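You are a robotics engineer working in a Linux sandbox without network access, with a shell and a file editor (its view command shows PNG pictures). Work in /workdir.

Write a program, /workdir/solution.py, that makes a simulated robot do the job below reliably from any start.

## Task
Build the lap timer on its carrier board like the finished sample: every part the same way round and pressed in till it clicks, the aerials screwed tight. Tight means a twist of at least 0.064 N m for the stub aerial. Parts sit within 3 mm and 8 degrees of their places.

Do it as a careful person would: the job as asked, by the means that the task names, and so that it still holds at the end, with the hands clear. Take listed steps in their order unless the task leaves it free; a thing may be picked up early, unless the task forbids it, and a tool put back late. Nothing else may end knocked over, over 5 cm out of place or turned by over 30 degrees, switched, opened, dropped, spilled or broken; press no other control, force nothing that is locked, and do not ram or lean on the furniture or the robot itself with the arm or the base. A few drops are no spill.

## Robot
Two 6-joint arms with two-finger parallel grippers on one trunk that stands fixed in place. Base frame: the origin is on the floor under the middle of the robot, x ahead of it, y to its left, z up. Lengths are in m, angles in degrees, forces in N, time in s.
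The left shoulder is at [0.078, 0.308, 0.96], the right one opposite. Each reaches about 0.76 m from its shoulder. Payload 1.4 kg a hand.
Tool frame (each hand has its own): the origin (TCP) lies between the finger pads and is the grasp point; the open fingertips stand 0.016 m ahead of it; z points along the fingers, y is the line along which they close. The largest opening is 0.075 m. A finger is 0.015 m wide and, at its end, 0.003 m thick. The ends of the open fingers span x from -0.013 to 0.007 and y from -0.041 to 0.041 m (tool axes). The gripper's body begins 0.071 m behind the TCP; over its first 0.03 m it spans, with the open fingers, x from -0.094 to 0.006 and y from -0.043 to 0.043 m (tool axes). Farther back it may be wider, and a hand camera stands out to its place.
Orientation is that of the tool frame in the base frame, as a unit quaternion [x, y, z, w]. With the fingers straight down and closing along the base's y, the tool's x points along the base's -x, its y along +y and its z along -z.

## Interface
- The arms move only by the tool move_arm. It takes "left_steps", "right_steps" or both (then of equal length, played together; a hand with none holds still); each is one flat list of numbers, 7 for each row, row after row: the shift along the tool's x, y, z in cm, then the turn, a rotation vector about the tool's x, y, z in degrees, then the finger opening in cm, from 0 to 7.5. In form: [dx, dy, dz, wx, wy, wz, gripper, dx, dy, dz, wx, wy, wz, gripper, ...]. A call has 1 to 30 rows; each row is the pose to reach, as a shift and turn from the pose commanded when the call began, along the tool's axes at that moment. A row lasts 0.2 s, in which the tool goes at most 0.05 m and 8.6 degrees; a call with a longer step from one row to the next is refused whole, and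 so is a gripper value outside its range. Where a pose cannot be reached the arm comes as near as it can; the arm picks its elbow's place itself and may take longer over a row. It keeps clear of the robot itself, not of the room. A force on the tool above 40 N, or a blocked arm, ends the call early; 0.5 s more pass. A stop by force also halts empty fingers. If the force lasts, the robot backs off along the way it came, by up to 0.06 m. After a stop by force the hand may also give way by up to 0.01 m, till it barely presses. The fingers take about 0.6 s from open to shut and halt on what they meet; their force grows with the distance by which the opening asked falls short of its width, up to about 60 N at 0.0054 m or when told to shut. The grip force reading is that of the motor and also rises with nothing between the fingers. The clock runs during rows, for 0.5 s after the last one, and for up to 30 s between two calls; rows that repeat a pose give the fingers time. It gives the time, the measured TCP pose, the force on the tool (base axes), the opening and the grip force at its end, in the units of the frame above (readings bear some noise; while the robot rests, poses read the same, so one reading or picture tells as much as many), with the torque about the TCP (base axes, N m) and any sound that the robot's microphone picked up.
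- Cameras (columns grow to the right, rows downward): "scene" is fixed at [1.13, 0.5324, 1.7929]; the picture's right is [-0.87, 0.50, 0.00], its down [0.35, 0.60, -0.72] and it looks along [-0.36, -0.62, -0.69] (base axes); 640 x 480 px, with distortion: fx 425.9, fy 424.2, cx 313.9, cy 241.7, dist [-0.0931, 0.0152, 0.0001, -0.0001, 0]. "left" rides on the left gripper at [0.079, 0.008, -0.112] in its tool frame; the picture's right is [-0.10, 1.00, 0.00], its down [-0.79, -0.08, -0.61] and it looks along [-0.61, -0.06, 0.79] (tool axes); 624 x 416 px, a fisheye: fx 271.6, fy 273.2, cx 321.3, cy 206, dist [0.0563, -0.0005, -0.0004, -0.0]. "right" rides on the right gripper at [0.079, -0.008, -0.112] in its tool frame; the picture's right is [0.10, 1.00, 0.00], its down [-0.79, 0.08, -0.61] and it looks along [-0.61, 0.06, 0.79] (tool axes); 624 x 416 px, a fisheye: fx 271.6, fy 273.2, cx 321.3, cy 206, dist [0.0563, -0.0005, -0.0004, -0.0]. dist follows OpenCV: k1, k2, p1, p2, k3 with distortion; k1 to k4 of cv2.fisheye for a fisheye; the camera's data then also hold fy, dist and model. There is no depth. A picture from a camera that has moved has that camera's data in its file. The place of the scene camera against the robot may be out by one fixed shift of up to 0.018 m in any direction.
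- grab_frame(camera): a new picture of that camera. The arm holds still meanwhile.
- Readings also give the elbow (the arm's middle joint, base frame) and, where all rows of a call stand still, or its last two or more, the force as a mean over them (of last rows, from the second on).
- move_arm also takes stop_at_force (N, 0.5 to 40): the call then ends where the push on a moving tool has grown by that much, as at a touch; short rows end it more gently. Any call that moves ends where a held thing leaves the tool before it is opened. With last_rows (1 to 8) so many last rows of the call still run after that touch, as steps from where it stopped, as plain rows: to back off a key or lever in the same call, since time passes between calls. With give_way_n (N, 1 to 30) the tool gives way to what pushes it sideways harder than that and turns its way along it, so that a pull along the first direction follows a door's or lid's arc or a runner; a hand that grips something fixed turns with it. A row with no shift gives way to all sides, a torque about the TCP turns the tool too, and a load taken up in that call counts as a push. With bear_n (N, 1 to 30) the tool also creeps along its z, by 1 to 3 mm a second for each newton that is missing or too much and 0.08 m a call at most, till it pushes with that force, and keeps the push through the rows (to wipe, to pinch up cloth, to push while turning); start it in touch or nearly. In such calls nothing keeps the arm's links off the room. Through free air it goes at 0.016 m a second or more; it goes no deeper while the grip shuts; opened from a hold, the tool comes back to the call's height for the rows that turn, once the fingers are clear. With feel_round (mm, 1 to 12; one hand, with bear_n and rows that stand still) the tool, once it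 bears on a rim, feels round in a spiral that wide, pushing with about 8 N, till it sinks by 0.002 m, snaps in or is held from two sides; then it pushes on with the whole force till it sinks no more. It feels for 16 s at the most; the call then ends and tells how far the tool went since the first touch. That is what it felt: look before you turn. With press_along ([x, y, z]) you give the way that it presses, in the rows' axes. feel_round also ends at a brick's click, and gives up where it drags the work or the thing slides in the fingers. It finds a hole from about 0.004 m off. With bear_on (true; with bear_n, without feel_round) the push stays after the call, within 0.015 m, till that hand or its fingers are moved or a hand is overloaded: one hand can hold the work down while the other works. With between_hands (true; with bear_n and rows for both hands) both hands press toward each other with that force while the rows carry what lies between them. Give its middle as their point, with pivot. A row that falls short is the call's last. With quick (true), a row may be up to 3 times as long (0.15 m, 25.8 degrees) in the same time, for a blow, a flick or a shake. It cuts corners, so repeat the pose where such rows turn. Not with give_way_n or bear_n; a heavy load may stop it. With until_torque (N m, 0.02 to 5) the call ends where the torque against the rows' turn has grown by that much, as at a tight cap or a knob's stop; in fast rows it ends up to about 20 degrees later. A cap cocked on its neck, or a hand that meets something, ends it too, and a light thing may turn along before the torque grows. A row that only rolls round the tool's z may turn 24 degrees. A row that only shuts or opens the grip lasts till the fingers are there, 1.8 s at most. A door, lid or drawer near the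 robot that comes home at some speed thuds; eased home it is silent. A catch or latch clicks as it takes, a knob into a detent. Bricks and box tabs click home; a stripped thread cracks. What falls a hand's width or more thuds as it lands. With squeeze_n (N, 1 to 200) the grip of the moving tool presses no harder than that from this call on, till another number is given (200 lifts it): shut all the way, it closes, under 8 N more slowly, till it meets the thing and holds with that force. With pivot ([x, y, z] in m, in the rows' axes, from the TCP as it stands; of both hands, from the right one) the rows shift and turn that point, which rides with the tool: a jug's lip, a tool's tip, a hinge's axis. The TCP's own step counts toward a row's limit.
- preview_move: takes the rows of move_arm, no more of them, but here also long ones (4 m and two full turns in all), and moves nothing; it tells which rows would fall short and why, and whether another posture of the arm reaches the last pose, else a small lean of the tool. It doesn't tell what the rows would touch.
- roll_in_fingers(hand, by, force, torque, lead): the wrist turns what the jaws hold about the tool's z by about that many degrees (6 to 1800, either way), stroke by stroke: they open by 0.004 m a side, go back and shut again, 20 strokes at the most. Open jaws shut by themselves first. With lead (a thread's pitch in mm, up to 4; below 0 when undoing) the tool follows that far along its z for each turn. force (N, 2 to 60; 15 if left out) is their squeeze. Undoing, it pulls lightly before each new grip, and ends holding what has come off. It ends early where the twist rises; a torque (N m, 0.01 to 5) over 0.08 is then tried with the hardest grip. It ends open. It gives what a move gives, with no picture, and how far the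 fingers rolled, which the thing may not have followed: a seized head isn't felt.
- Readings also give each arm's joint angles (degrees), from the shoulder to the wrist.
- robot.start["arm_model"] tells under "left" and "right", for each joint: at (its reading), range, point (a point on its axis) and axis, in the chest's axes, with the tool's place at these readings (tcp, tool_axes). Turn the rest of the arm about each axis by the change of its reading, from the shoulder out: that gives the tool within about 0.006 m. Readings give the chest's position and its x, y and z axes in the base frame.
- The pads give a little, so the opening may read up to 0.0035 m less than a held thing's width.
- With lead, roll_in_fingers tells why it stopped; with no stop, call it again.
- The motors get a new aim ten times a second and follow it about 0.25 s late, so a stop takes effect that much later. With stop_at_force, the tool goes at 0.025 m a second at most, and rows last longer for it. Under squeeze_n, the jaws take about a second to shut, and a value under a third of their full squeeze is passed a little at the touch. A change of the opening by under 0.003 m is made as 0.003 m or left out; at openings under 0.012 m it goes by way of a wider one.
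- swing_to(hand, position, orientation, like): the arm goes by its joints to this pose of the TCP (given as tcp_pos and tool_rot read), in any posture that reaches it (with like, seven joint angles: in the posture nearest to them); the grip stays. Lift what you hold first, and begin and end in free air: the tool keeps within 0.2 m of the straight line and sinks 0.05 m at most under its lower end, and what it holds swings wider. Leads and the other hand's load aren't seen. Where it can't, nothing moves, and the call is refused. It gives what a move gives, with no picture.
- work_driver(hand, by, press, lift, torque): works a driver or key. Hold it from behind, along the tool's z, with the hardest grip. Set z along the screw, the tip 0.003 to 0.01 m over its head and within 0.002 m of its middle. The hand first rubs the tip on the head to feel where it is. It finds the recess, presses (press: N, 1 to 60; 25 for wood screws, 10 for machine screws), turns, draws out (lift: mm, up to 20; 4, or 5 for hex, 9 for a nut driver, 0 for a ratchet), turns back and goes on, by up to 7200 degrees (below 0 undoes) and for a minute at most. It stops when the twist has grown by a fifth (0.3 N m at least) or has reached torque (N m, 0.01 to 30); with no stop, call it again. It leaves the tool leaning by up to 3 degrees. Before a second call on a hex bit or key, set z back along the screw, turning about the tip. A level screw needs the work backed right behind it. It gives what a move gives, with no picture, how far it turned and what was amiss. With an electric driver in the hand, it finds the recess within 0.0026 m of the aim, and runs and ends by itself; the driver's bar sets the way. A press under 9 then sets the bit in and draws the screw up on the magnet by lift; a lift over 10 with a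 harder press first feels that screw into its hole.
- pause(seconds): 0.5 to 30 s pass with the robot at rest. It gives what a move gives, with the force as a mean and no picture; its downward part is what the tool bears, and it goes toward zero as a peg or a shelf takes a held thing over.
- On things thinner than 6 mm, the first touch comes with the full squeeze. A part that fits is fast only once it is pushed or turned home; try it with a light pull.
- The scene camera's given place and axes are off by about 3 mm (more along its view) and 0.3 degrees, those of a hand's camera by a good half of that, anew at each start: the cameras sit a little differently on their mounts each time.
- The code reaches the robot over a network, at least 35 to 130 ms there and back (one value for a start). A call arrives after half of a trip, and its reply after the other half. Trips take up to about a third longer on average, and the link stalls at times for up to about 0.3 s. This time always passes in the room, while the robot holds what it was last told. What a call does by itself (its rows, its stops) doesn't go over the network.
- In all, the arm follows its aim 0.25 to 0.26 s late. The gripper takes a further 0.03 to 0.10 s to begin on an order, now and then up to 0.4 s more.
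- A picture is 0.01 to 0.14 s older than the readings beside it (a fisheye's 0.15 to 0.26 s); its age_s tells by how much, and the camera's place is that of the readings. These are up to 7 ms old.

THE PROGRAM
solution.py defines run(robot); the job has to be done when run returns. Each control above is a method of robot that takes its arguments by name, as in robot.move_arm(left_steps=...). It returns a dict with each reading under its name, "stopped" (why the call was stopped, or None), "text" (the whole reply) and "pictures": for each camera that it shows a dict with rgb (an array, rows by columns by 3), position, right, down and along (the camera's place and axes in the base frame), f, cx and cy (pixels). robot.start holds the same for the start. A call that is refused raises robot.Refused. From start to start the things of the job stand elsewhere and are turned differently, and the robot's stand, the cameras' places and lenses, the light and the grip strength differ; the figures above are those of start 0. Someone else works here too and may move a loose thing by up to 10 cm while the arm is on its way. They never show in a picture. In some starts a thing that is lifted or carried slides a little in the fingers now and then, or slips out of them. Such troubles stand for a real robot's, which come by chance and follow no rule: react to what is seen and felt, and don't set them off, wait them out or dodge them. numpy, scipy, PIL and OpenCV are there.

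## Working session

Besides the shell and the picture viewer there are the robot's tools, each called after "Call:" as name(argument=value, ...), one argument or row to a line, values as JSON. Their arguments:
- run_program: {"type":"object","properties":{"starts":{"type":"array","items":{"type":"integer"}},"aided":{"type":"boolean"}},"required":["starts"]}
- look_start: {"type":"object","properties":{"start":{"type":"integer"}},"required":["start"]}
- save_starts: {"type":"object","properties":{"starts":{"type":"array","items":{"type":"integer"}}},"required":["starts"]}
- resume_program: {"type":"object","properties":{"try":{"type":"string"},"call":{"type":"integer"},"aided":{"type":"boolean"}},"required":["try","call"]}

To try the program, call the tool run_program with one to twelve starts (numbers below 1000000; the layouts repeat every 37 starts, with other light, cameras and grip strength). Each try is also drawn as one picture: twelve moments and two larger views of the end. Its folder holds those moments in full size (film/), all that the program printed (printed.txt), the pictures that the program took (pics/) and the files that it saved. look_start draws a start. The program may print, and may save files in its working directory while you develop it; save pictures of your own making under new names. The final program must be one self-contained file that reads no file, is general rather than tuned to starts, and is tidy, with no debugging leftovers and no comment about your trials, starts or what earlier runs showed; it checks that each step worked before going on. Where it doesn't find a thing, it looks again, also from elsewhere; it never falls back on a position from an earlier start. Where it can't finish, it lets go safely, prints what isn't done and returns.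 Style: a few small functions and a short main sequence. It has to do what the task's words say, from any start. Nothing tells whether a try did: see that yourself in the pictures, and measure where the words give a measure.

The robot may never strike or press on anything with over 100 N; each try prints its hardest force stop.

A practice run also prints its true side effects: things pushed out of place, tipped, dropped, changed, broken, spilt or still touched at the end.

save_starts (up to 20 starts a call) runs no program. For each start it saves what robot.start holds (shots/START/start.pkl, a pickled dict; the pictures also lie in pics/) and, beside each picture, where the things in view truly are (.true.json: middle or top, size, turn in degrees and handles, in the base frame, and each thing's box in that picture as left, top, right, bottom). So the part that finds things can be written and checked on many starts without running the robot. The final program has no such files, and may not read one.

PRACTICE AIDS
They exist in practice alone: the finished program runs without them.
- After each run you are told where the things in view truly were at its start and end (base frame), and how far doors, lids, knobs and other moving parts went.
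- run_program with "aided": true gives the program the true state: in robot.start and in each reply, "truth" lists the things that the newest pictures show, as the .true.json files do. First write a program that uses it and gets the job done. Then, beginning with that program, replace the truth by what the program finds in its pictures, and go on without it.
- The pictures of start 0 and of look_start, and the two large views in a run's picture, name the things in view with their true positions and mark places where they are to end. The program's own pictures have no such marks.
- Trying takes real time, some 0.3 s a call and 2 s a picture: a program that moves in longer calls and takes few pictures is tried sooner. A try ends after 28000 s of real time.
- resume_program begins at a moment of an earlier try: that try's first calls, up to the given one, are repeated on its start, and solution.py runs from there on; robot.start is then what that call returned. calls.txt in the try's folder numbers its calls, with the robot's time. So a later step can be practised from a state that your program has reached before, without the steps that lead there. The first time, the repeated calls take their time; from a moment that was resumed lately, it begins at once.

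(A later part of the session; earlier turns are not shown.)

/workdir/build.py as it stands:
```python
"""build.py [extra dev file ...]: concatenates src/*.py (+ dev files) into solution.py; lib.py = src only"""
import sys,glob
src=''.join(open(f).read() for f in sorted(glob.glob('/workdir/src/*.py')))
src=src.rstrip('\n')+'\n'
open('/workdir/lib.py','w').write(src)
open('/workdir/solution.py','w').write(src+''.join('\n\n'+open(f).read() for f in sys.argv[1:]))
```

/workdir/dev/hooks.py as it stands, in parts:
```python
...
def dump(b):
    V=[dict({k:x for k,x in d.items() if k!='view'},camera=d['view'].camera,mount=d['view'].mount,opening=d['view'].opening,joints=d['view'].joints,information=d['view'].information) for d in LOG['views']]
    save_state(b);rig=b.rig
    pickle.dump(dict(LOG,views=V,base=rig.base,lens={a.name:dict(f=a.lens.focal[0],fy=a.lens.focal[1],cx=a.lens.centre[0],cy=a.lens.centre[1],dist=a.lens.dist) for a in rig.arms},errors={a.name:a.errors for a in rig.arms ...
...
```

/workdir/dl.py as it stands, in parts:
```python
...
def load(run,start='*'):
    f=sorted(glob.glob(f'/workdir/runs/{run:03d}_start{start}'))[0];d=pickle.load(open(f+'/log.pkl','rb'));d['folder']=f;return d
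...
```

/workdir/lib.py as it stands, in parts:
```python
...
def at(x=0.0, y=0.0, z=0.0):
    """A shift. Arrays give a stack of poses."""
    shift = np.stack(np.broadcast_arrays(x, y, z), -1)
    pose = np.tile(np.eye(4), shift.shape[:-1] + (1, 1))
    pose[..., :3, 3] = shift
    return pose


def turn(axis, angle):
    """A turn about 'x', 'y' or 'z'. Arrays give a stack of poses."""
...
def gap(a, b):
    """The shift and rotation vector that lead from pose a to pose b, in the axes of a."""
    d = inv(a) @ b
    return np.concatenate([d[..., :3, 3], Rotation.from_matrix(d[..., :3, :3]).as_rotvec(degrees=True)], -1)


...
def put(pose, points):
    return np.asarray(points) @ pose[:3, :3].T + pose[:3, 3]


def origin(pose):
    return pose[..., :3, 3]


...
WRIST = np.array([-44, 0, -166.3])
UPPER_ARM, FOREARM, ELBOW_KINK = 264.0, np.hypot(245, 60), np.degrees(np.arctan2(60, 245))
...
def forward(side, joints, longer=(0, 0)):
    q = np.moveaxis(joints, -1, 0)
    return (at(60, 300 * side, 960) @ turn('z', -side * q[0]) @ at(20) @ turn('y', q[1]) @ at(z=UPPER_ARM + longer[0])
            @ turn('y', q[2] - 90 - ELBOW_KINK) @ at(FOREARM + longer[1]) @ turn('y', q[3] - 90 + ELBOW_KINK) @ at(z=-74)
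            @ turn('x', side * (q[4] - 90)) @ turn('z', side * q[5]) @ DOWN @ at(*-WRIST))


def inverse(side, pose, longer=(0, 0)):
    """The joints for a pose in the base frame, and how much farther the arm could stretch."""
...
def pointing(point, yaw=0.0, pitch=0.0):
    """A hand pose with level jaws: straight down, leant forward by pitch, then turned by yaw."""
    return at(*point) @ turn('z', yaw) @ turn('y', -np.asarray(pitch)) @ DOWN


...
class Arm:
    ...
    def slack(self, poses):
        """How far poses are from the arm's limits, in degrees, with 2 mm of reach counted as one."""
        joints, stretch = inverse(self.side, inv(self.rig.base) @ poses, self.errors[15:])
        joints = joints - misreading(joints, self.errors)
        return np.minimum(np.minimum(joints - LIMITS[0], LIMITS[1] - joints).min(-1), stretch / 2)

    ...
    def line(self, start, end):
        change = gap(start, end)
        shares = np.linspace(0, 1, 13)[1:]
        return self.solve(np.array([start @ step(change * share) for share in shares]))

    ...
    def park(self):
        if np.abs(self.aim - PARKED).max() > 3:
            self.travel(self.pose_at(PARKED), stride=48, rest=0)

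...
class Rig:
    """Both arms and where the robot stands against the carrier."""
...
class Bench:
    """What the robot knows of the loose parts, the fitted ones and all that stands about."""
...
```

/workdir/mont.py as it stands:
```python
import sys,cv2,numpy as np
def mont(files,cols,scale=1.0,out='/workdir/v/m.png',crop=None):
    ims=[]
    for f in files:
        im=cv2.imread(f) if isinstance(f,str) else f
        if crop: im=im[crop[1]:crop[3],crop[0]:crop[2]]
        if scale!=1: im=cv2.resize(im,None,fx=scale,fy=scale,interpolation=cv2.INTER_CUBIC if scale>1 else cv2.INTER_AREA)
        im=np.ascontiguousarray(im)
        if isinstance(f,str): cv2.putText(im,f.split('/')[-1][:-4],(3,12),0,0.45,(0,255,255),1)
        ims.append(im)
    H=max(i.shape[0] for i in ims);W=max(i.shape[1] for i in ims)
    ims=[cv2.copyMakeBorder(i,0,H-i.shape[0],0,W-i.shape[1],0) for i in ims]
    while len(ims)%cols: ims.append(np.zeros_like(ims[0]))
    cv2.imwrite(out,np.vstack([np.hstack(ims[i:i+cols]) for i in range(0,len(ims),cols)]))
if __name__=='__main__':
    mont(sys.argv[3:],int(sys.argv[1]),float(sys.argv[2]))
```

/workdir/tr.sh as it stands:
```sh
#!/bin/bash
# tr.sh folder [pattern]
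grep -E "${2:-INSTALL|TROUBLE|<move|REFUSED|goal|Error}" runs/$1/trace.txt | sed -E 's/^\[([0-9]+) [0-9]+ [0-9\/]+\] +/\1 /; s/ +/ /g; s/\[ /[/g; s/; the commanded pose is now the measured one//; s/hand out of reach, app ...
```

```bash
cd /workdir && cat pl.py; grep -h "TURN" runs/025_start2/trace.txt | cut -c1-220 | head -30; tail -3 runs/025_start2/calls.txt; head -5 runs/025_start2/calls.txt
```

```text
# offline planner check on true layouts
from dl import *
import sys,time
from multiprocessing import Pool
B=json.load(open('boards.json'))
class FB:
    def fixed_heights(s): return height_map([x for p in s.fitted for x in p.solids],s.H)
H0=height_map([TABLE,MAT,*TRAY,*FIXTURES]);G0=height_map([TABLE,MAT,TRAY[0]])
ORDER=[(FUSE,0),(BUZZER,0),(AERIAL,1),(AERIAL,2),(AERIAL,0),(AERIAL,3),(RECEIVER,1),(RECEIVER,2),(RECEIVER,0),(RECEIVER,3),(POWER,0),(DISPLAY,0),(PROCESSOR,0),(LOGGER,0),(CELL,0),(CELL,1),(KNOB,0),(START_CAP,0),(STOP_CAP,0)]
def parts(s,b):
    P=[];rng=np.random.default_rng(s)
    for t in common_dev.truth(s):
        k=NAMES[t['name']];c=np.array(t['centre'])*1e3-[*b,771.6]
        if k is CELL: R=turn('z',t['yaw'])@turn('y',90)
        elif t['tilt']>60: R=turn('z',t['yaw'])@turn('y',90)
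        else: R=turn('z',t['yaw']+90)
        p=Part(k,at(*c)@R@at(z=-k.size[2]/2));z=corners(p.solids)[:,2].min();p.pose=at(z=max(height_at(G0,c),BENCH)-z)@p.pose;P.append(p)
    for k in (KNOB,START_CAP,STOP_CAP):
        while 1:
            c=np.array([rng.uniform(-165,-90),rng.uniform(-100,300),0])
            if min(norm((p.middle-c)[:2]) for p in P)>45 and abs(height_at(grow(H0,12),c)-height_at(G0,c))<.1: break
        P.append(Part(k,at(c[0],c[1],height_at(G0,c))))
    return P
def desc(arm,h): return f"{arm.name[0]}{np.degrees(np.arcsin(-h[2,0])):.0f}"+(f"/{np.degrees(np.arcsin(h[2,1])):.0f}" if abs(h[2,1])>.05 else '')
def one(s):
    t0=time.process_time();b=FB();r=type('R',(),dict(start=common_dev.start(s)));b.rig=Rig(r);c=-origin(b.rig.base)[:2];c[0]=round(c[0]/50)*50+2;b.rig.base=at(*-c,-767.6)
    b.loose,b.fitted,b.failures,b.H=parts(s,c),[],[],H0;out=[];n=0
    for k,i in ORDER:
        seat=k.seats[i];txt=k.name.split()[-1 if k is not POWER else 0][:4]+':'
        for _ in range(4):
            C=[]
            for p in b.loose:
                if p.kind is k: P=Planner(b,k,seat,p);C.append((P,p,*P.first_step(p)))
            P,p,arm,g=min(C,key=lambda x:x[3].cost)
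            if g.cost==np.inf: txt+='NONE';break
            goal,done=P.goal(arm,g);txt+=f"{desc(arm,p.pose@g.pose)}>{desc(arm,goal@g.pose)}"+(f"({g.cost:.0f})" if g.cost>25 else '')+',';p.pose=goal;n+=1
            if done: break
        b.loose.remove(p);p.pose=seat;b.fitted.append(p);out.append(txt)
    return f'{s} {c} moves {n} cpu {time.process_time()-t0:.0f} '+' '.join(out)
if __name__=='__main__':
    for r in Pool(2).imap(one,[int(x) for x in sys.argv[1:]]): print(r,flush=True)
[79 148 330/42]    TURN 0 120.0 sq14 '' lag [-0.9  1.7  1.4 -0.3 -0.4  0.3] dq [  3.5  12.6   8.4  -0.2 -20.7   0.4] F [-4.7 -9.6  3.9] Mz 0.122 w12.2 ([0.509, -0.026, 0.804], -150.0, 0)
[84 159 345/42]    TURN 1 240.0 sq14 '' lag [-3.4  4.  -1.1  0.2  0.1  0.4] dq [  5.4  13.5   9.6  -0.6 -27.5   1.8] F [-4.1 -9.7  3.9] Mz 0.134 w12.2 ([0.509, -0.025, 0.803], 90.0, 0)
[89 170 360/42]    TURN 2 360.0 sq14 '' lag [-4.3  5.1 -1.6  0.3  0.4  0.4] dq [  6.1   6.1  -1.9   4.9 -11.6   3.4] F [ -5.5 -10.9   1.9] Mz 0.124 w12.2 ([0.509, -0.025, 0.803], -30.0, 0)
[94 181 378/42]    TURN 3 480.0 sq14 '' lag [-3.7  4.5 -2.4  0.3  0.3  0.3] dq [  5.5   6.5   0.    2.2 -10.3   4.2] F [ 1.  -2.3  0.5] Mz -0.021 w12.2 ([0.509, -0.025, 0.803], -150.0, 0)
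[100 193 403/43]    TURN 4 600.0 sq14 '' lag [-3.3  4.5 -1.6  0.3  0.3  0.3] dq [  5.1   6.8  -2.7   4.2 -10.3   3.7] F [ -5.8 -10.6   1.6] Mz 0.167 w12.2 ([0.509, -0.025, 0.803], 90.0, 0)
[105 204 426/43]    TURN 5 720.0 sq14 '' lag [-3.9  4.3 -2.1  0.2  0.   0.2] dq [ 6.1  5.   3.   1.2 -8.1  6.6] F [7.1 9.8 1.2] Mz -0.164 w12.2 ([0.509, -0.025, 0.802], -30.0, 0)
[110 215 451/43]    TURN 6 840.0 sq14 '' lag [-3.8  4.6 -1.   0.4  0.3  0.6] dq [  5.2  -0.2   9.2  -5.6 -11.7  -1.9] F [ -6.1 -11.2   1.5] Mz 0.116 w12.2 ([0.508, -0.025, 0.802], -150.0, 0)
[115 226 472/43]    TURN 7 960.0 sq14 '' lag [-4.2  4.6 -2.   0.5  0.3  0.2] dq [  5.5   4.5   2.4   1.8 -11.9   5.5] F [6.6 5.9 0.9] Mz -0.065 w12.2 ([0.508, -0.025, 0.802], 91.0, 0)
[121 238 495/44]    TURN 8 1080.0 sq14 '' lag [-3.7  4.6 -1.6  0.5  0.2  0.3] dq [  5.3   2.7   5.   -1.5 -11.3   4. ] F [-5.6 -9.1  1.3] Mz 0.102 w12.2 ([0.508, -0.025, 0.802], -29.0, 0)
[126 249 517/44]    TURN 9 1200.0 sq14 '' lag [-3.3  4.8 -0.9  0.5  0.1  0.3] dq [  5.4   3.3   2.7  -0.3 -10.4   3.8] F [ -7.2 -12.5   1.6] Mz 0.114 w12.2 ([0.508, -0.025, 0.802], -149.0, 0)
[131 260 541/44]    TURN 10 1320.0 sq14 '' lag [-3.8  5.1  0.6  0.3 -0.1  0.5] dq [ 6.7  0.3  5.9 -1.7 -8.1  2.2] F [ -8.3 -12.7   1.4] Mz 0.122 w12.2 ([0.508, -0.025, 0.801], 90.0, 0)
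[136 271 564/44]    TURN 11 1440.0 sq14 '' lag [-3.1  5.  -0.3  0.3  0.1  0.1] dq [ 5.7  8.6 -8.8 10.4 -9.2  8. ] F [-5.1 -9.6  0.2] Mz 0.166 w12.2 ([0.508, -0.025, 0.801], -22.0, 0)
[142 283 588/46]    TURN 12 1560.0 sq14 '' lag [-0.9  2.6 -0.8  0.5 -0.3 -0.1] dq [ 2.5  3.1  4.  -3.2 -7.7  5. ] F [ -7.4 -10.5   1.9] Mz 0.253 w12.2 ([0.508, -0.025, 0.801], -31.0, 0)
[148 295 608/47]    TURN 13 1680.0 sq14 '' lag [-1.6  3.4 -0.1  0.2 -0.1  0.1] dq [ 3.8  6.3 -3.7  4.2 -6.9  4.9] F [ -6.3 -10.6   2.1] Mz 0.205 w12.2 ([0.508, -0.025, 0.801], -31.0, 0)
[154 307 629/48]    TURN 14 1800.0 sq21 '' lag [-1.   2.6 -0.6  0.5 -0.7 -0.2] dq [ 3.4  0.8  9.2 -6.6 -4.6  9. ] F [-4.5 -8.5  1.1] Mz 0.155 w11.9 ([0.508, -0.025, 0.801], -31.0, 0)
[160 319 652/49]    TURN 15 1920.0 sq21 '' lag [-0.8  2.7  0.5  0.3 -0.6 -0.1] dq [ 3.4  1.5  5.4 -3.7 -4.3  6. ] F [ -6.  -10.2   1.1] Mz 0.302 w11.9 ([0.508, -0.025, 0.801], -31.0, 0)
[166 331 672/50]    TURN 16 2040.0 sq32 '' lag [-2.1  3.6 -0.3  0.5 -0.6 -0. ] dq [ 4.7  0.5  8.7 -5.1 -5.7  7.8] F [ -5.2 -10.3   1.6] Mz 0.269 w11.9 ([0.508, -0.025, 0.801], -31.0, 0)
[172 342 692/51]    TURN 17 2160.0 sq32 '' lag [-6.1  8.2 -1.4  0.9  0.   0.1] dq [  9.7   4.3   0.7   4.5 -12.9  13.6] F [-3.3 -6.8 -0.1] Mz 0.289 w11.5 ([0.507, -0.026, 0.801], -31.0, 0)
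[178 354 713/52]    TURN 18 2280.0 sq47 '' lag [-5.8  9.  -0.3  0.8 -0.5  0.4] dq [11.3  0.1  8.3 -3.6 -8.6 11.4] F [ -5.  -11.9   0.2] Mz 0.359 w11.5 ([0.507, -0.027, 0.801], -31.0, 0)
[184 365 735/53]    TURN 19 2400.0 sq47 '' lag [-0.6  5.7  0.   0.5 -0.8  0. ] dq [ 5.7  6.9 -4.1 -0.4 -4.1  8. ] F [ -5.2 -10.4   2.1] Mz 0.315 w11.5 ([0.507, -0.028, 0.801], -32.0, 0)
[190 376 758/54]    TURN 20 2520.0 sq71 '' lag [-5.   9.4 -1.1  0.9 -0.4  0.4] dq [ 10.6   3.9   2.1  -1.7 -10.1  10. ] F [ -4.9 -12.1   1.4] Mz 0.498 w11.5 ([0.507, -0.028, 0.801], -32.0, 0)
193 377.9 s grab_frame
194 380.1 s move_arm
195 381.5 s move_arm
1 2.3 s move_arm
2 4.7 s move_arm
3 4.7 s grab_frame
4 7.2 s move_arm
5 7.2 s grab_frame
```

```bash
cd /workdir && grep -h "TRY" runs/026_*/trace.txt | sed -E 's/ +/ /g' | cut -c1-230 | awk 'NR%2==1' | head -12; echo; ./tr.sh 025_start10 "INSTALL|<move|goal|HOOKED|FORCE" 200 | head -30;  ./tr.sh 025_start14 "INSTALL|<move|goal|HOOKED|FORCE" 200 | head -24
```

```text
[20 33 60/5] TRY {'steps': 6} p 12 False F32.0 dq [ 0.1 10.6 5.7 1.4 0.4 0.1] lag 129 mm 17.7 deg force [ 1.8 -1. 27.7] moved [-0. 1. 0.8 -0.6 -0.1 0.1]
[40 64 102/5] TRY {'steps': 6} p 50 stopped in row 5 (left hand): the arm was blocked (hand on something o F18.7 dq [ 0. 6.4 4.1 17.1 -3.4 0.2] lag 151 mm 27.7 deg force [-2. 1.4 -1.4] moved [-0. -0.2 0.1 -1.8 0.7 -0.2]
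[53 92 139/5] TRY {'bear_n': 20} p 30 False F32.0 dq [-0. 5.5 3.3 7.6 -1.7 -0.1] lag 97 mm 16.4 deg force [-3.1 0.7 23.6] moved [ 0.2 1.2 -0.8 0.8 0.3 -0.5]
[16 30 52/5] TRY {'until_torque': 5} p 30 stopped in row 25 (left hand): the arm was blocked (hand on something F32.0 dq [ 0. 12.2 7.2 15.4 -2.4 0. ] lag 198 mm 35.0 deg force [-1.1 2. 0.4] moved [ 0.2 0.1 -0.1 0.3 0.7 -0.1]
[30 58 87/5] TRY {'quick': True} p 30 stopped in row 25 (left hand): the arm was blocked (hand on something F32.0 dq [-0.1 12.4 7.3 15.4 -2.9 -0.3] lag 200 mm 35.3 deg force [-3.4 1.9 -0.7] moved [ 0. 0.3 -0. 0.4 0. -0.4]
[16 30 50/5] TRY {} p 30 stopped in row 26 (left hand): the arm was blocked (hand on something F32.0 dq [ 0. 12.6 7. 16.5 -1.3 0. ] lag 211 mm 36.2 deg force [ 3.9 -2. -1.2] moved [ 0.2 0.3 -0.6 0.8 0.3 0.1]
[30 58 88/5] TRY {'give_way_n': 30} p 30 stopped in row 26 (left hand): the arm was blocked (hand on something F32.0 dq [ 0.1 12.4 7.3 16.1 -1.3 -0.2] lag 210 mm 35.8 deg force [-2.4 0.5 -0.2] moved [ 0.1 -0.2 0.6 -0.8 0.4 -0.1]
[16 32 56/5] TRY {'stop_at_force': 40} p 12 stopped in row 28 (left hand): the arm was blocked (hand on something F32.0 dq [-0.2 11.7 5.4 1.9 -0.3 -0.4] lag 139 mm 19.0 deg force [ 8. -4.1 -0.2] moved [-0.2 -0.2 0.6 -0.5 -0.1 -0.4
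[30 70 103/5] TRY {'stop_at_force': 40} p 50 stopped in row 27 (left hand): the arm was blocked (hand on something F32.0 dq [-0.2 11.2 7.3 29. -3.5 0. ] lag 257 mm 47.7 deg force [ 4.7 -2.1 -3.5] moved [-0.2 0.1 0.9 -2.3 0.1 -0.1]
[44 99 144/5] TRY {'bear_n': 1} p 30 stopped in row 25 (left hand): the force on the tool passed its limit F32.0 dq [-0.1 11.5 6.5 16.1 -1.8 -0.3] lag 192 mm 34.2 deg force [ 0.6 -0.2 0.1] moved [-0.4 1.8 -3.3 8.5 -1. -0.1]

40 INSTALL fuse [58. 54. 0.]
50 goal stage [-148. -47. -11.6] p-40 y150 l-0 slack 19
65 goal stage [-156. -131. -11.6] p50 y-0 l0 slack 18
79 goal stage [-156. -131. -11.6] p50 y-0 l0 slack 18
93 goal stage [-156. -131. -11.6] p49 y-0 l0 slack 18
107 goal stage [-156. -131. -11.6] p50 y-0 l0 slack 18
118 INSTALL video receiver [30. -27. 0.]
127 goal SEAT [30. -27. 0.] p40 y-0 l-0 slack 11
137 <move_arm> {'stopped': 'stopped in row 19 (right hand): the arm was blocked'}
138 HOOKED [-1. -1.] [0. 0.] [3.4 2.8 9.6 4.6 -8.8 -0.3]
141 <move_arm> {'stopped': 'stopped in row 5 (right hand): the arm was blocked'}
142 FORCE 16 False [-7.2 -5.2 0.6]
156 HOOKED [-1. 1.] [0. 0.] [0.6 -0.1 3.6 -0.1 0. -0.2]
159 <move_arm> {'stopped': 'stopped in row 5 (right hand): the arm was blocked', 'heard': 'snap'}
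160 FORCE 16 True [0.8 -0.3 -0.1]
164 INSTALL menu knob [-50. -93. 8.]
173 goal SEAT [-50. -93. 8.] p-11 y135 l-0 slack 15
183 HOOKED [1.5 -1.3] [-0. 0.] [-2.6 0.5 -0.9 -0.2 0.7 0.2]
186 <move_arm> {'heard': 'snap'}
186 FORCE 16 True [0.5 0.9 14.8]
190 INSTALL green key cap [-50. -61. 4.8]
190 INSTALL red key cap [-50. -32. 4.8]
193 INSTALL cell [-50. 100.5 10.8]
40 INSTALL fuse [58. 54. 0.]
50 goal stage [-139.3 -25. -5.6] p16 y30 l-0 slack 11
66 goal SEAT [58. 54. 0.] p54 y0 l-0 slack 15
77 HOOKED [1. 1.] [0. -0.] [0.2 -0.2 3.6 -0.4 -0. -0.3]
79 <move_arm> {'stopped': 'stopped in row 6 (left hand): the arm was blocked'}
80 FORCE 11 False [-10.2 4.3 0.4]
93 <move_arm> {'stopped': 'stopped in row 20 (left hand): the arm was blocked'}
94 HOOKED [-1. 1.] [0. -0.] [4.4 -0.8 8.5 -6.2 -7. 0.5]
96 <move_arm> {'stopped': 'stopped in row 11 (left hand): the arm was blocked'}
97 FORCE 11 False [-3. 1.6 0.3]
110 <move_arm> {'stopped': 'stopped in row 20 (left hand): the arm was blocked'}
111 HOOKED [-1. -1.] [2. -0.1] [7. 2.3 11.7 6. -7.3 0.4]
113 <move_arm> {'stopped': 'stopped in row 11 (left hand): the arm was blocked'}
114 FORCE 11 False [-7.8 2.9 1.2]
127 <move_arm> {'stopped': 'stopped in row 20 (left hand): the arm was blocked'}
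128 HOOKED [-1. -1.] [-2. 0.1] [0.4 2.8 10. 5.9 -6.4 0.3]
131 <move_arm> {'stopped': 'stopped in row 4 (left hand): the arm was blocked'}
132 FORCE 16 False [-4.3 1.3 1. ]
145 <move_arm> {'stopped': 'stopped in row 20 (left hand): the arm was blocked'}
146 HOOKED [-1. -1.] [0. -0.] [7.8 1.8 11.9 5.4 -7.7 0.7]
148 <move_arm> {'stopped': 'stopped in row 11 (left hand): the arm was blocked'}
149 FORCE 11 False [-2.9 0.5 1. ]
162 <move_arm> {'stopped': 'stopped in row 20 (left hand): the arm was blocked'}
163 HOOKED [-1. -1.] [4. -0.2] [7.4 3.9 10.5 6.1 -7.1 0.7]
```

```bash
cd /workdir && export OMP_NUM_THREADS=1 OPENBLAS_NUM_THREADS=1 && cat > dev/x5.py <<'EOF'
def main(robot):
    b=Bench(Rig(robot));rig=b.rig;rig.skyline[:]=100
    right,left=rig.arms;left.park();arm=right;rng=np.random.default_rng(0);out=[]
    while len(out)<260:
        y,yaw,pitch,z=rng.uniform(-350,250),rng.uniform(-180,180),rng.choice([-40,-30,-10,0,20,40,55]),rng.choice([770,770,850])
        poses=pointing((np.linspace(470,240,24),y,z),yaw,pitch)
        ok=arm.slack(rig.base@poses)>1
        if ok.sum()<5: continue
        poses=poses[ok];q=inverse(arm.side,poses)[0]
        rows=np.vstack([np.linspace(arm.aim,q[0],7)[1:-1],q])
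        steps=gap(forward(arm.side,arm.aim),forward(arm.side,rows));steps=np.c_[steps[:,:3]/10,steps[:,3:],np.full(len(rows),3.)]
        try: r=robot.preview_move(right_steps=steps.ravel().tolist())
        except robot.Refused: continue
        out.append((poses,q,r['text']))
    pickle.dump(out,open('prev.pkl','wb'))
EOF
python build.py dev/hooks.py dev/x5.py && sed -i 's/^wrap(Fitting,.press.*$/&/' dev/hooks.py && python -c "import solution"
```

```text
(no output)
```

Call:
run_program(
  starts=[2],
)

```text
start 2: the program ran to its end; ended at 14 s after 261 calls; force stops 0; side effects: none; picture: runs/027_start2/film.png
truly, at the start (base frame, m): video receiver module middle [0.507, -0.205, 0.768], turned 145.0 degrees; video receiver module middle [0.288, -0.39, 0.768], turned -102.0 degrees; video receiver module middle [0.292, -0.294, 0.768], turned 169.0 degrees; video receiver module middle [0.341, -0.064, 0.768], turned 101.0 degrees; green processor module middle [0.367, -0.479, 0.774], turned -89.0 degrees; purple logger module middle [0.376, -0.332, 0.773], turned -115.0 degrees; blue display module middle [0.352, -0.256, 0.773], turned 35.0 degrees; red power module middle [0.293, -0.466, 0.768], turned 99.0 degrees; round buzzer middle [0.311, -0.537, 0.769], turned -158.0 degrees; yellow fuse middle [0.351, -0.523, 0.766], turned -32.0 degrees; round cell middle [0.435, 0.185, 0.781], turned -90.0 degrees; round cell middle [0.399, 0.264, 0.779], turned 168.0 degrees; stub aerial middle [0.326, 0.087, 0.772], turned -166.0 degrees; stub aerial middle [0.432, 0.124, 0.776], turned -140.0 degrees; stub aerial middle [0.297, 0.153, 0.766], turned 91.0 degrees; stub aerial middle [0.468, 0.229, 0.776], turned -109.0 degrees
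truly, at the end (base frame, m): video receiver module middle [0.507, -0.205, 0.768], turned 145.0 degrees; video receiver module middle [0.288, -0.39, 0.768], turned -102.0 degrees; video receiver module middle [0.292, -0.294, 0.768], turned 169.0 degrees; video receiver module middle [0.341, -0.064, 0.768], turned 101.0 degrees; green processor module middle [0.367, -0.479, 0.774], turned -89.0 degrees; purple logger module middle [0.376, -0.332, 0.773], turned -115.0 degrees; blue display module middle [0.352, -0.256, 0.773], turned 35.0 degrees; red power module middle [0.293, -0.466, 0.768], turned 99.0 degrees; round buzzer middle [0.311, -0.537, 0.769], turned -158.0 degrees; yellow fuse middle [0.351, -0.523, 0.766], turned -32.0 degrees; round cell middle [0.435, 0.185, 0.781], turned -90.0 degrees; round cell middle [0.399, 0.264, 0.779], turned 168.0 degrees; stub aerial middle [0.326, 0.087, 0.772], turned -166.0 degrees; stub aerial middle [0.432, 0.124, 0.776], turned -140.0 degrees; stub aerial middle [0.297, 0.153, 0.766], turned 91.0 degrees; stub aerial middle [0.468, 0.229, 0.776], turned -109.0 degrees
```

```bash
cd /workdir && export OMP_NUM_THREADS=1 OPENBLAS_NUM_THREADS=1 && cat > t1.py <<'EOF'
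from dl import *
import re,collections
P=pickle.load(open('runs/027_start2/prev.pkl','rb'))
print(collections.Counter(re.sub(r'[\d.]+','N',t)[:200] for _,_,t in P).most_common(6))
for poses,q,t in P:
    if 'body' in t: print(t[:700]);break
EOF
python t1.py
```

```text
[('every row is in reach', 183), ("right hand would fall short: row N, N, N, N, N, N (row N: the arm would meet the robot's body; short by N m and N degrees; no clear posture reaches the last pose from here; it does with the tool turne", 11), ("right hand would fall short: row N, N (row N: the arm would meet the robot's body; short by N m and N degrees; no clear posture reaches the last pose from here; it does with the tool turned by [-N, N,", 9), ("right hand would fall short: row N, N, N, N (row N: the arm would meet the robot's body; short by N m and N degrees; no clear posture reaches the last pose from here)", 7), ("right hand would fall short: row N (row N: the arm would meet the robot's body; short by N m and N degrees; no clear posture reaches the last pose from here; it does with the tool turned by [-N, N, N]", 7), ("right hand would fall short: row N, N, N, N (row N: the arm would meet the robot's body; short by N m and N degrees; no clear posture reaches the last pose from here; it does with the tool turned by [", 6)]
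right hand would fall short: row 10 (row 10: the arm would meet the robot's body; short by 0.007 m and 0.0 degrees; no clear posture reaches the last pose from here; it does with the tool turned by [6.0, 13.0, 4.0] degrees about the base axes)
```

```bash
cd /workdir && export OMP_NUM_THREADS=1 OPENBLAS_NUM_THREADS=1 && cat > t1.py <<'EOF'
from dl import *
import re,collections
P=pickle.load(open('runs/027_start2/prev.pkl','rb'))
print(collections.Counter(m for _,_,t in P for m in re.findall(r'\(row \d+: ([^;)]*)',t)))
X=[];Y=[]
for poses,q,t in P:
    m=re.search(r'short: row ([\d, ]+)',t);bad=[int(x)-6 for x in m.group(1).replace(',',' ').split()] if m else []
    if bad and ('body' not in t or bad[0]<0): continue
    for i,(p,j) in enumerate(zip(poses,q)):
        if bad and i>bad[0]: break
        w=put(p,WRIST);X.append(np.r_[w,origin(p),j]);Y.append(i in bad)
X=np.array(X);Y=np.array(Y)
im=np.full((500,900,3),255,np.uint8)
for x,y in sorted(zip(map(tuple,X),Y),key=lambda t:t[1]):
    cv2.circle(im,(int(350-x[1]),int(500-x[0])),3 if y else 1,(0,0,255) if y else (0,160,0),-1)
for g in range(0,500,100): cv2.line(im,(0,500-g),(900,500-g),(200,200,200));cv2.putText(im,str(g),(0,498-g),0,.4,(0,0,0))
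for g in range(-500,400,100): cv2.line(im,(350-g,0),(350-g,500),(200,200,200));cv2.putText(im,str(g),(352-g,12),0,.4,(0,0,0))
cv2.imwrite('v/m.png',im)
print(X[Y][np.argsort(X[Y][:,1])][::3].round())
EOF
python t1.py
```

```text
Counter({"the arm would meet the robot's body": 76, 'joint 4 at its end (1 is at the shoulder': 1})
[[ 196. -392.  869.  240. -259.  770.  -34.   29.  157.    7.   52.   70.]
 [ 203. -354.  981.  300. -299.  850.  -21.  -24.  169.   -7.   51.  -34.]
 [ 276. -272.  941.  290. -279.  770.    7.    8.  152.    3.  101.   32.]
 [ 232. -238.  936.  250. -279.  770.   20.    6.  155.   19.   90.  -95.]
 [ 227. -190.  926.  290. -153.  770.   33.   10.  164.  -34.   92.    2.]
 [ 275. -163.  941.  290. -160.  770.   33.   14.  144.    3.   97.   21.]
 [ 237. -149.  926.  310. -157.  770.   40.   14.  153.  -18.  118.   39.]
 [ 266. -141.  941.  280. -133.  770.   38.   15.  143.    2.   93.    9.]
 [ 207. -137.  892.  250. -251.  770.   48.   27.  144.   24.  116.  -59.]
 [ 236. -132.  936.  270. -160.  770.   44.   16.  141.   23.   90.  -97.]
 [ 209.  -96.  981.  310. -143.  850.   54.    6.  140.   18.  143.   71.]
 [ 240.  -85.  926.  310.  -62.  770.   50.   21.  143.  -20.  110.   26.]
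 [ 201.  -70.  981.  290.   -3.  850.   58.    7.  148.  -28.  108.   13.]
 [ 210.  -52.  981.  320.  -40.  850.   59.   10.  140.  -11.  131.   37.]
 [ 275.  -34.  941.  290.  -38.  770.   51.   29.  119.   23.  108.   63.]
 [ 233.  -21.  936.  250.  -61.  770.   58.   30.  119.   31.   90.  -55.]
 [ 233.    2.  936.  260.  -33.  770.   60.   33.  114.   33.   90.  -67.]
 [ 179.   19.  869.  290.  -66.  770.   70.   46.  112.   37.  128.  -68.]
 [ 177.   27.  869.  250.  -93.  770.   70.   50.  104.   53.  120.  -43.]
 [ 206.   38.  972.  260.  -70.  850.   67.   37.   98.   66.  112.  -46.]
 [ 250.   67.  941.  260.   55.  770.   63.   45.   90.   53.  108.  113.]
 [ 222.   81.  926.  240.   11.  770.   67.   47.   90.   51.   96.  -37.]
 [ 174.   87.  901.  270.  143.  770.   74.   43.  114.  -23.  124.   28.]
 [ 248.  102.  941.  240.  116.  770.   65.   46.   88.   34.   74.  -52.]
 [ 276.  133.  941.  290.  127.  770.   64.   58.   66.   55.  110.   84.]
 [ 246.  197.  941.  240.  211.  770.   69.   68.   47.   51.   76.  -42.]]
```

View /workdir/v/m.png

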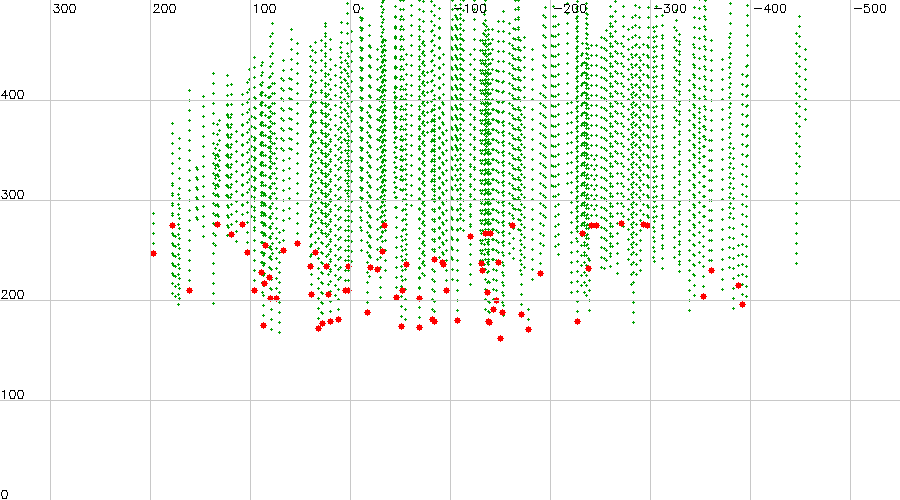

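```bash
cd /workdir && export OMP_NUM_THREADS=1 OPENBLAS_NUM_THREADS=1 && cat > t1.py <<'EOF'
from dl import *
import re,collections
P=pickle.load(open('runs/027_start2/prev.pkl','rb'))
X=[];Y=[]
for poses,q,t in P:
    m=re.search(r'short: row ([\d, ]+)',t);bad=[int(x)-6 for x in m.group(1).replace(',',' ').split()] if m else []
    if bad and ('body' not in t or bad[0]<0): continue
    for i,(p,j) in enumerate(zip(poses,q)):
        if bad and i>bad[0]: break
        j4=origin(at(60,-300,960)@turn('z',j[0])@at(20)@turn('y',j[1])@at(z=UPPER_ARM)@turn('y',j[2]-90-ELBOW_KINK)@at(FOREARM))
        X.append(np.r_[put(p,[97,0,-125]),put(p,WRIST),j4,put(p,[-95,0,-85]),j]);Y.append(i in bad)
X=np.array(X);Y=np.array(Y)
F=X[:,[0,3,6,9]]
print(X[Y][np.argsort(X[Y][:,1])][::2][:,[0,1,2,3,4,6,7,8,9,14]].round())
for a in(170,180,190):
  for b in (160,175,190):
    v=np.minimum(np.minimum(F[:,0]-a,F[:,2]-b),F[:,1]-185);print(a,b,'missed',(v[Y]>0).sum(),'of',Y.sum(),'needless',(v[~Y]<0).sum(),'of',(~Y).sum())
EOF
python t1.py
```

```text
[[ 150. -449.  854.  230. -361.  220. -358. 1015.  281.  158.]
 [ 290. -367.  895.  232. -238.  232. -238. 1010.  211.  155.]
 [ 258. -271.  927.  207. -137.  220. -123.  964.  206.  144.]
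 [ 161. -267.  854.  275. -297.  251. -297. 1011.  348.  153.]
 [ 163. -257.  854.  275. -294.  251. -295. 1011.  347.  153.]
 [ 156. -243.  854.  274. -247.  251. -253. 1011.  350.  152.]
 [ 299. -240.  927.  170. -179.  162. -188.  965.  167.  164.]
 [ 157. -227.  854.  275. -242.  252. -248. 1011.  350.  152.]
 [ 170. -219.  854.  276. -272.  255. -275. 1012.  344.  152.]
 [  98. -212.  883.  178. -227.  145. -248. 1069.  268.  164.]
 [ 276. -202.  928.  180. -108.  187.  -97.  942.  189.  143.]
 [ 165. -194.  762.  188. -152.  148. -198.  945.  233.  168.]
 [ 161. -190.  854.  266. -136.  247. -151. 1011.  334.  142.]
 [ 158. -185.  854.  275. -163.  255. -176. 1011.  349.  144.]
 [ 301. -180.  927.  161. -150.  153. -163.  964.  158.  161.]
 [ 314. -174.  895.  236.  -56.  236.  -56. 1010.  208.  127.]
 [ 288. -151.  895.  233.  -21.  233.  -21. 1010.  213.  119.]
 [ 156. -141.  803.  237. -149.  209. -173.  990.  328.  153.]
 [ 285. -122.  927.  187.  -18.  194.   -3.  964.  185.  121.]
 [ 319. -111.  895.  233.    2.  233.    2. 1010.  203.  114.]
 [ 163. -109.  803.  240.  -85.  213. -117.  986.  327.  143.]
 [ 311. -103.  927.  172.  -70.  168.  -78.  965.  169.  142.]
 [ 311.  -92.  927.  174.  -52.  171.  -57.  966.  170.  137.]
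 [ 270.  -89. 1007.  206.   38.  216.   62. 1041.  204.   98.]
 [ 167.  -76.  842.  209.  -96.  198. -112. 1053.  296.  140.]
 [ 258.  -61.  910.  222.   81.  226.   90.  999.  213.   90.]
 [ 275.  -55. 1008.  172.   31.  179.   52. 1020.  182.  106.]
 [ 156.  -43.  803.  206.   22.  186.  -21.  983.  261.  126.]
 [ 157.  -12.  854.  257.   52.  246.   33. 1012.  321.  104.]
 [ 160.   -7.  854.  275.  -34.  268.  -43. 1014.  349.  119.]
 [ 305.   -1.  854.  248.  102.  241.   88. 1014.  211.   88.]
 [ 364.   38.  854.  254.   84.  255.   86. 1015.  184.   86.]
 [ 134.   63.  762.  174.   87.  159.   35.  953.  257.  114.]
 [ 356.   68.  895.  216.   85.  216.   85. 1010.  166.   93.]
 [ 155.   77.  854.  265.  118.  257.  101. 1013.  336.   81.]
 [ 162.   92.  842.  209.   96.  196.   60. 1045.  305.  101.]
 [ 166.  152.  854.  276.  108.  274.  105. 1015.  346.   76.]
 [ 156.  170.  854.  275.  178.  269.  166. 1014.  350.   47.]]
170 160 missed 23 of 76 needless 165 of 4797
170 175 missed 23 of 76 needless 174 of 4797
170 190 missed 23 of 76 needless 203 of 4797
180 160 missed 22 of 76 needless 257 of 4797
180 175 missed 22 of 76 needless 264 of 4797
180 190 missed 22 of 76 needless 289 of 4797
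190 160 missed 22 of 76 needless 360 of 4797
190 175 missed 22 of 76 needless 363 of 4797
190 190 missed 22 of 76 needless 383 of 4797
```

```bash
cd /workdir && export OMP_NUM_THREADS=1 OPENBLAS_NUM_THREADS=1 && cat >> t1.py <<'EOF'
print()
for a,b,c in((167,212,0),(167,212,170),(165,208,170),(170,215,175),(167,205,180)):
    v=np.minimum(np.minimum(F[:,0]-a,F[:,3]-b),F[:,1]-c);print(a,b,c,'missed',(v[Y]>0).sum(),'of',Y.sum(),'needless',(v[~Y]<0).sum(),'of',(~Y).sum(),v[Y].max().round(),v[~Y].min().round())
EOF
python t1.py | tail -5
```

```text
167 212 0 missed 7 of 76 needless 200 of 4797 6.0 -80.0
167 212 170 missed 7 of 76 needless 200 of 4797 6.0 -80.0
165 208 170 missed 16 of 76 needless 176 of 4797 8.0 -76.0
170 215 175 missed 3 of 76 needless 237 of 4797 3.0 -83.0
167 205 180 missed 14 of 76 needless 183 of 4797 11.0 -73.0
```

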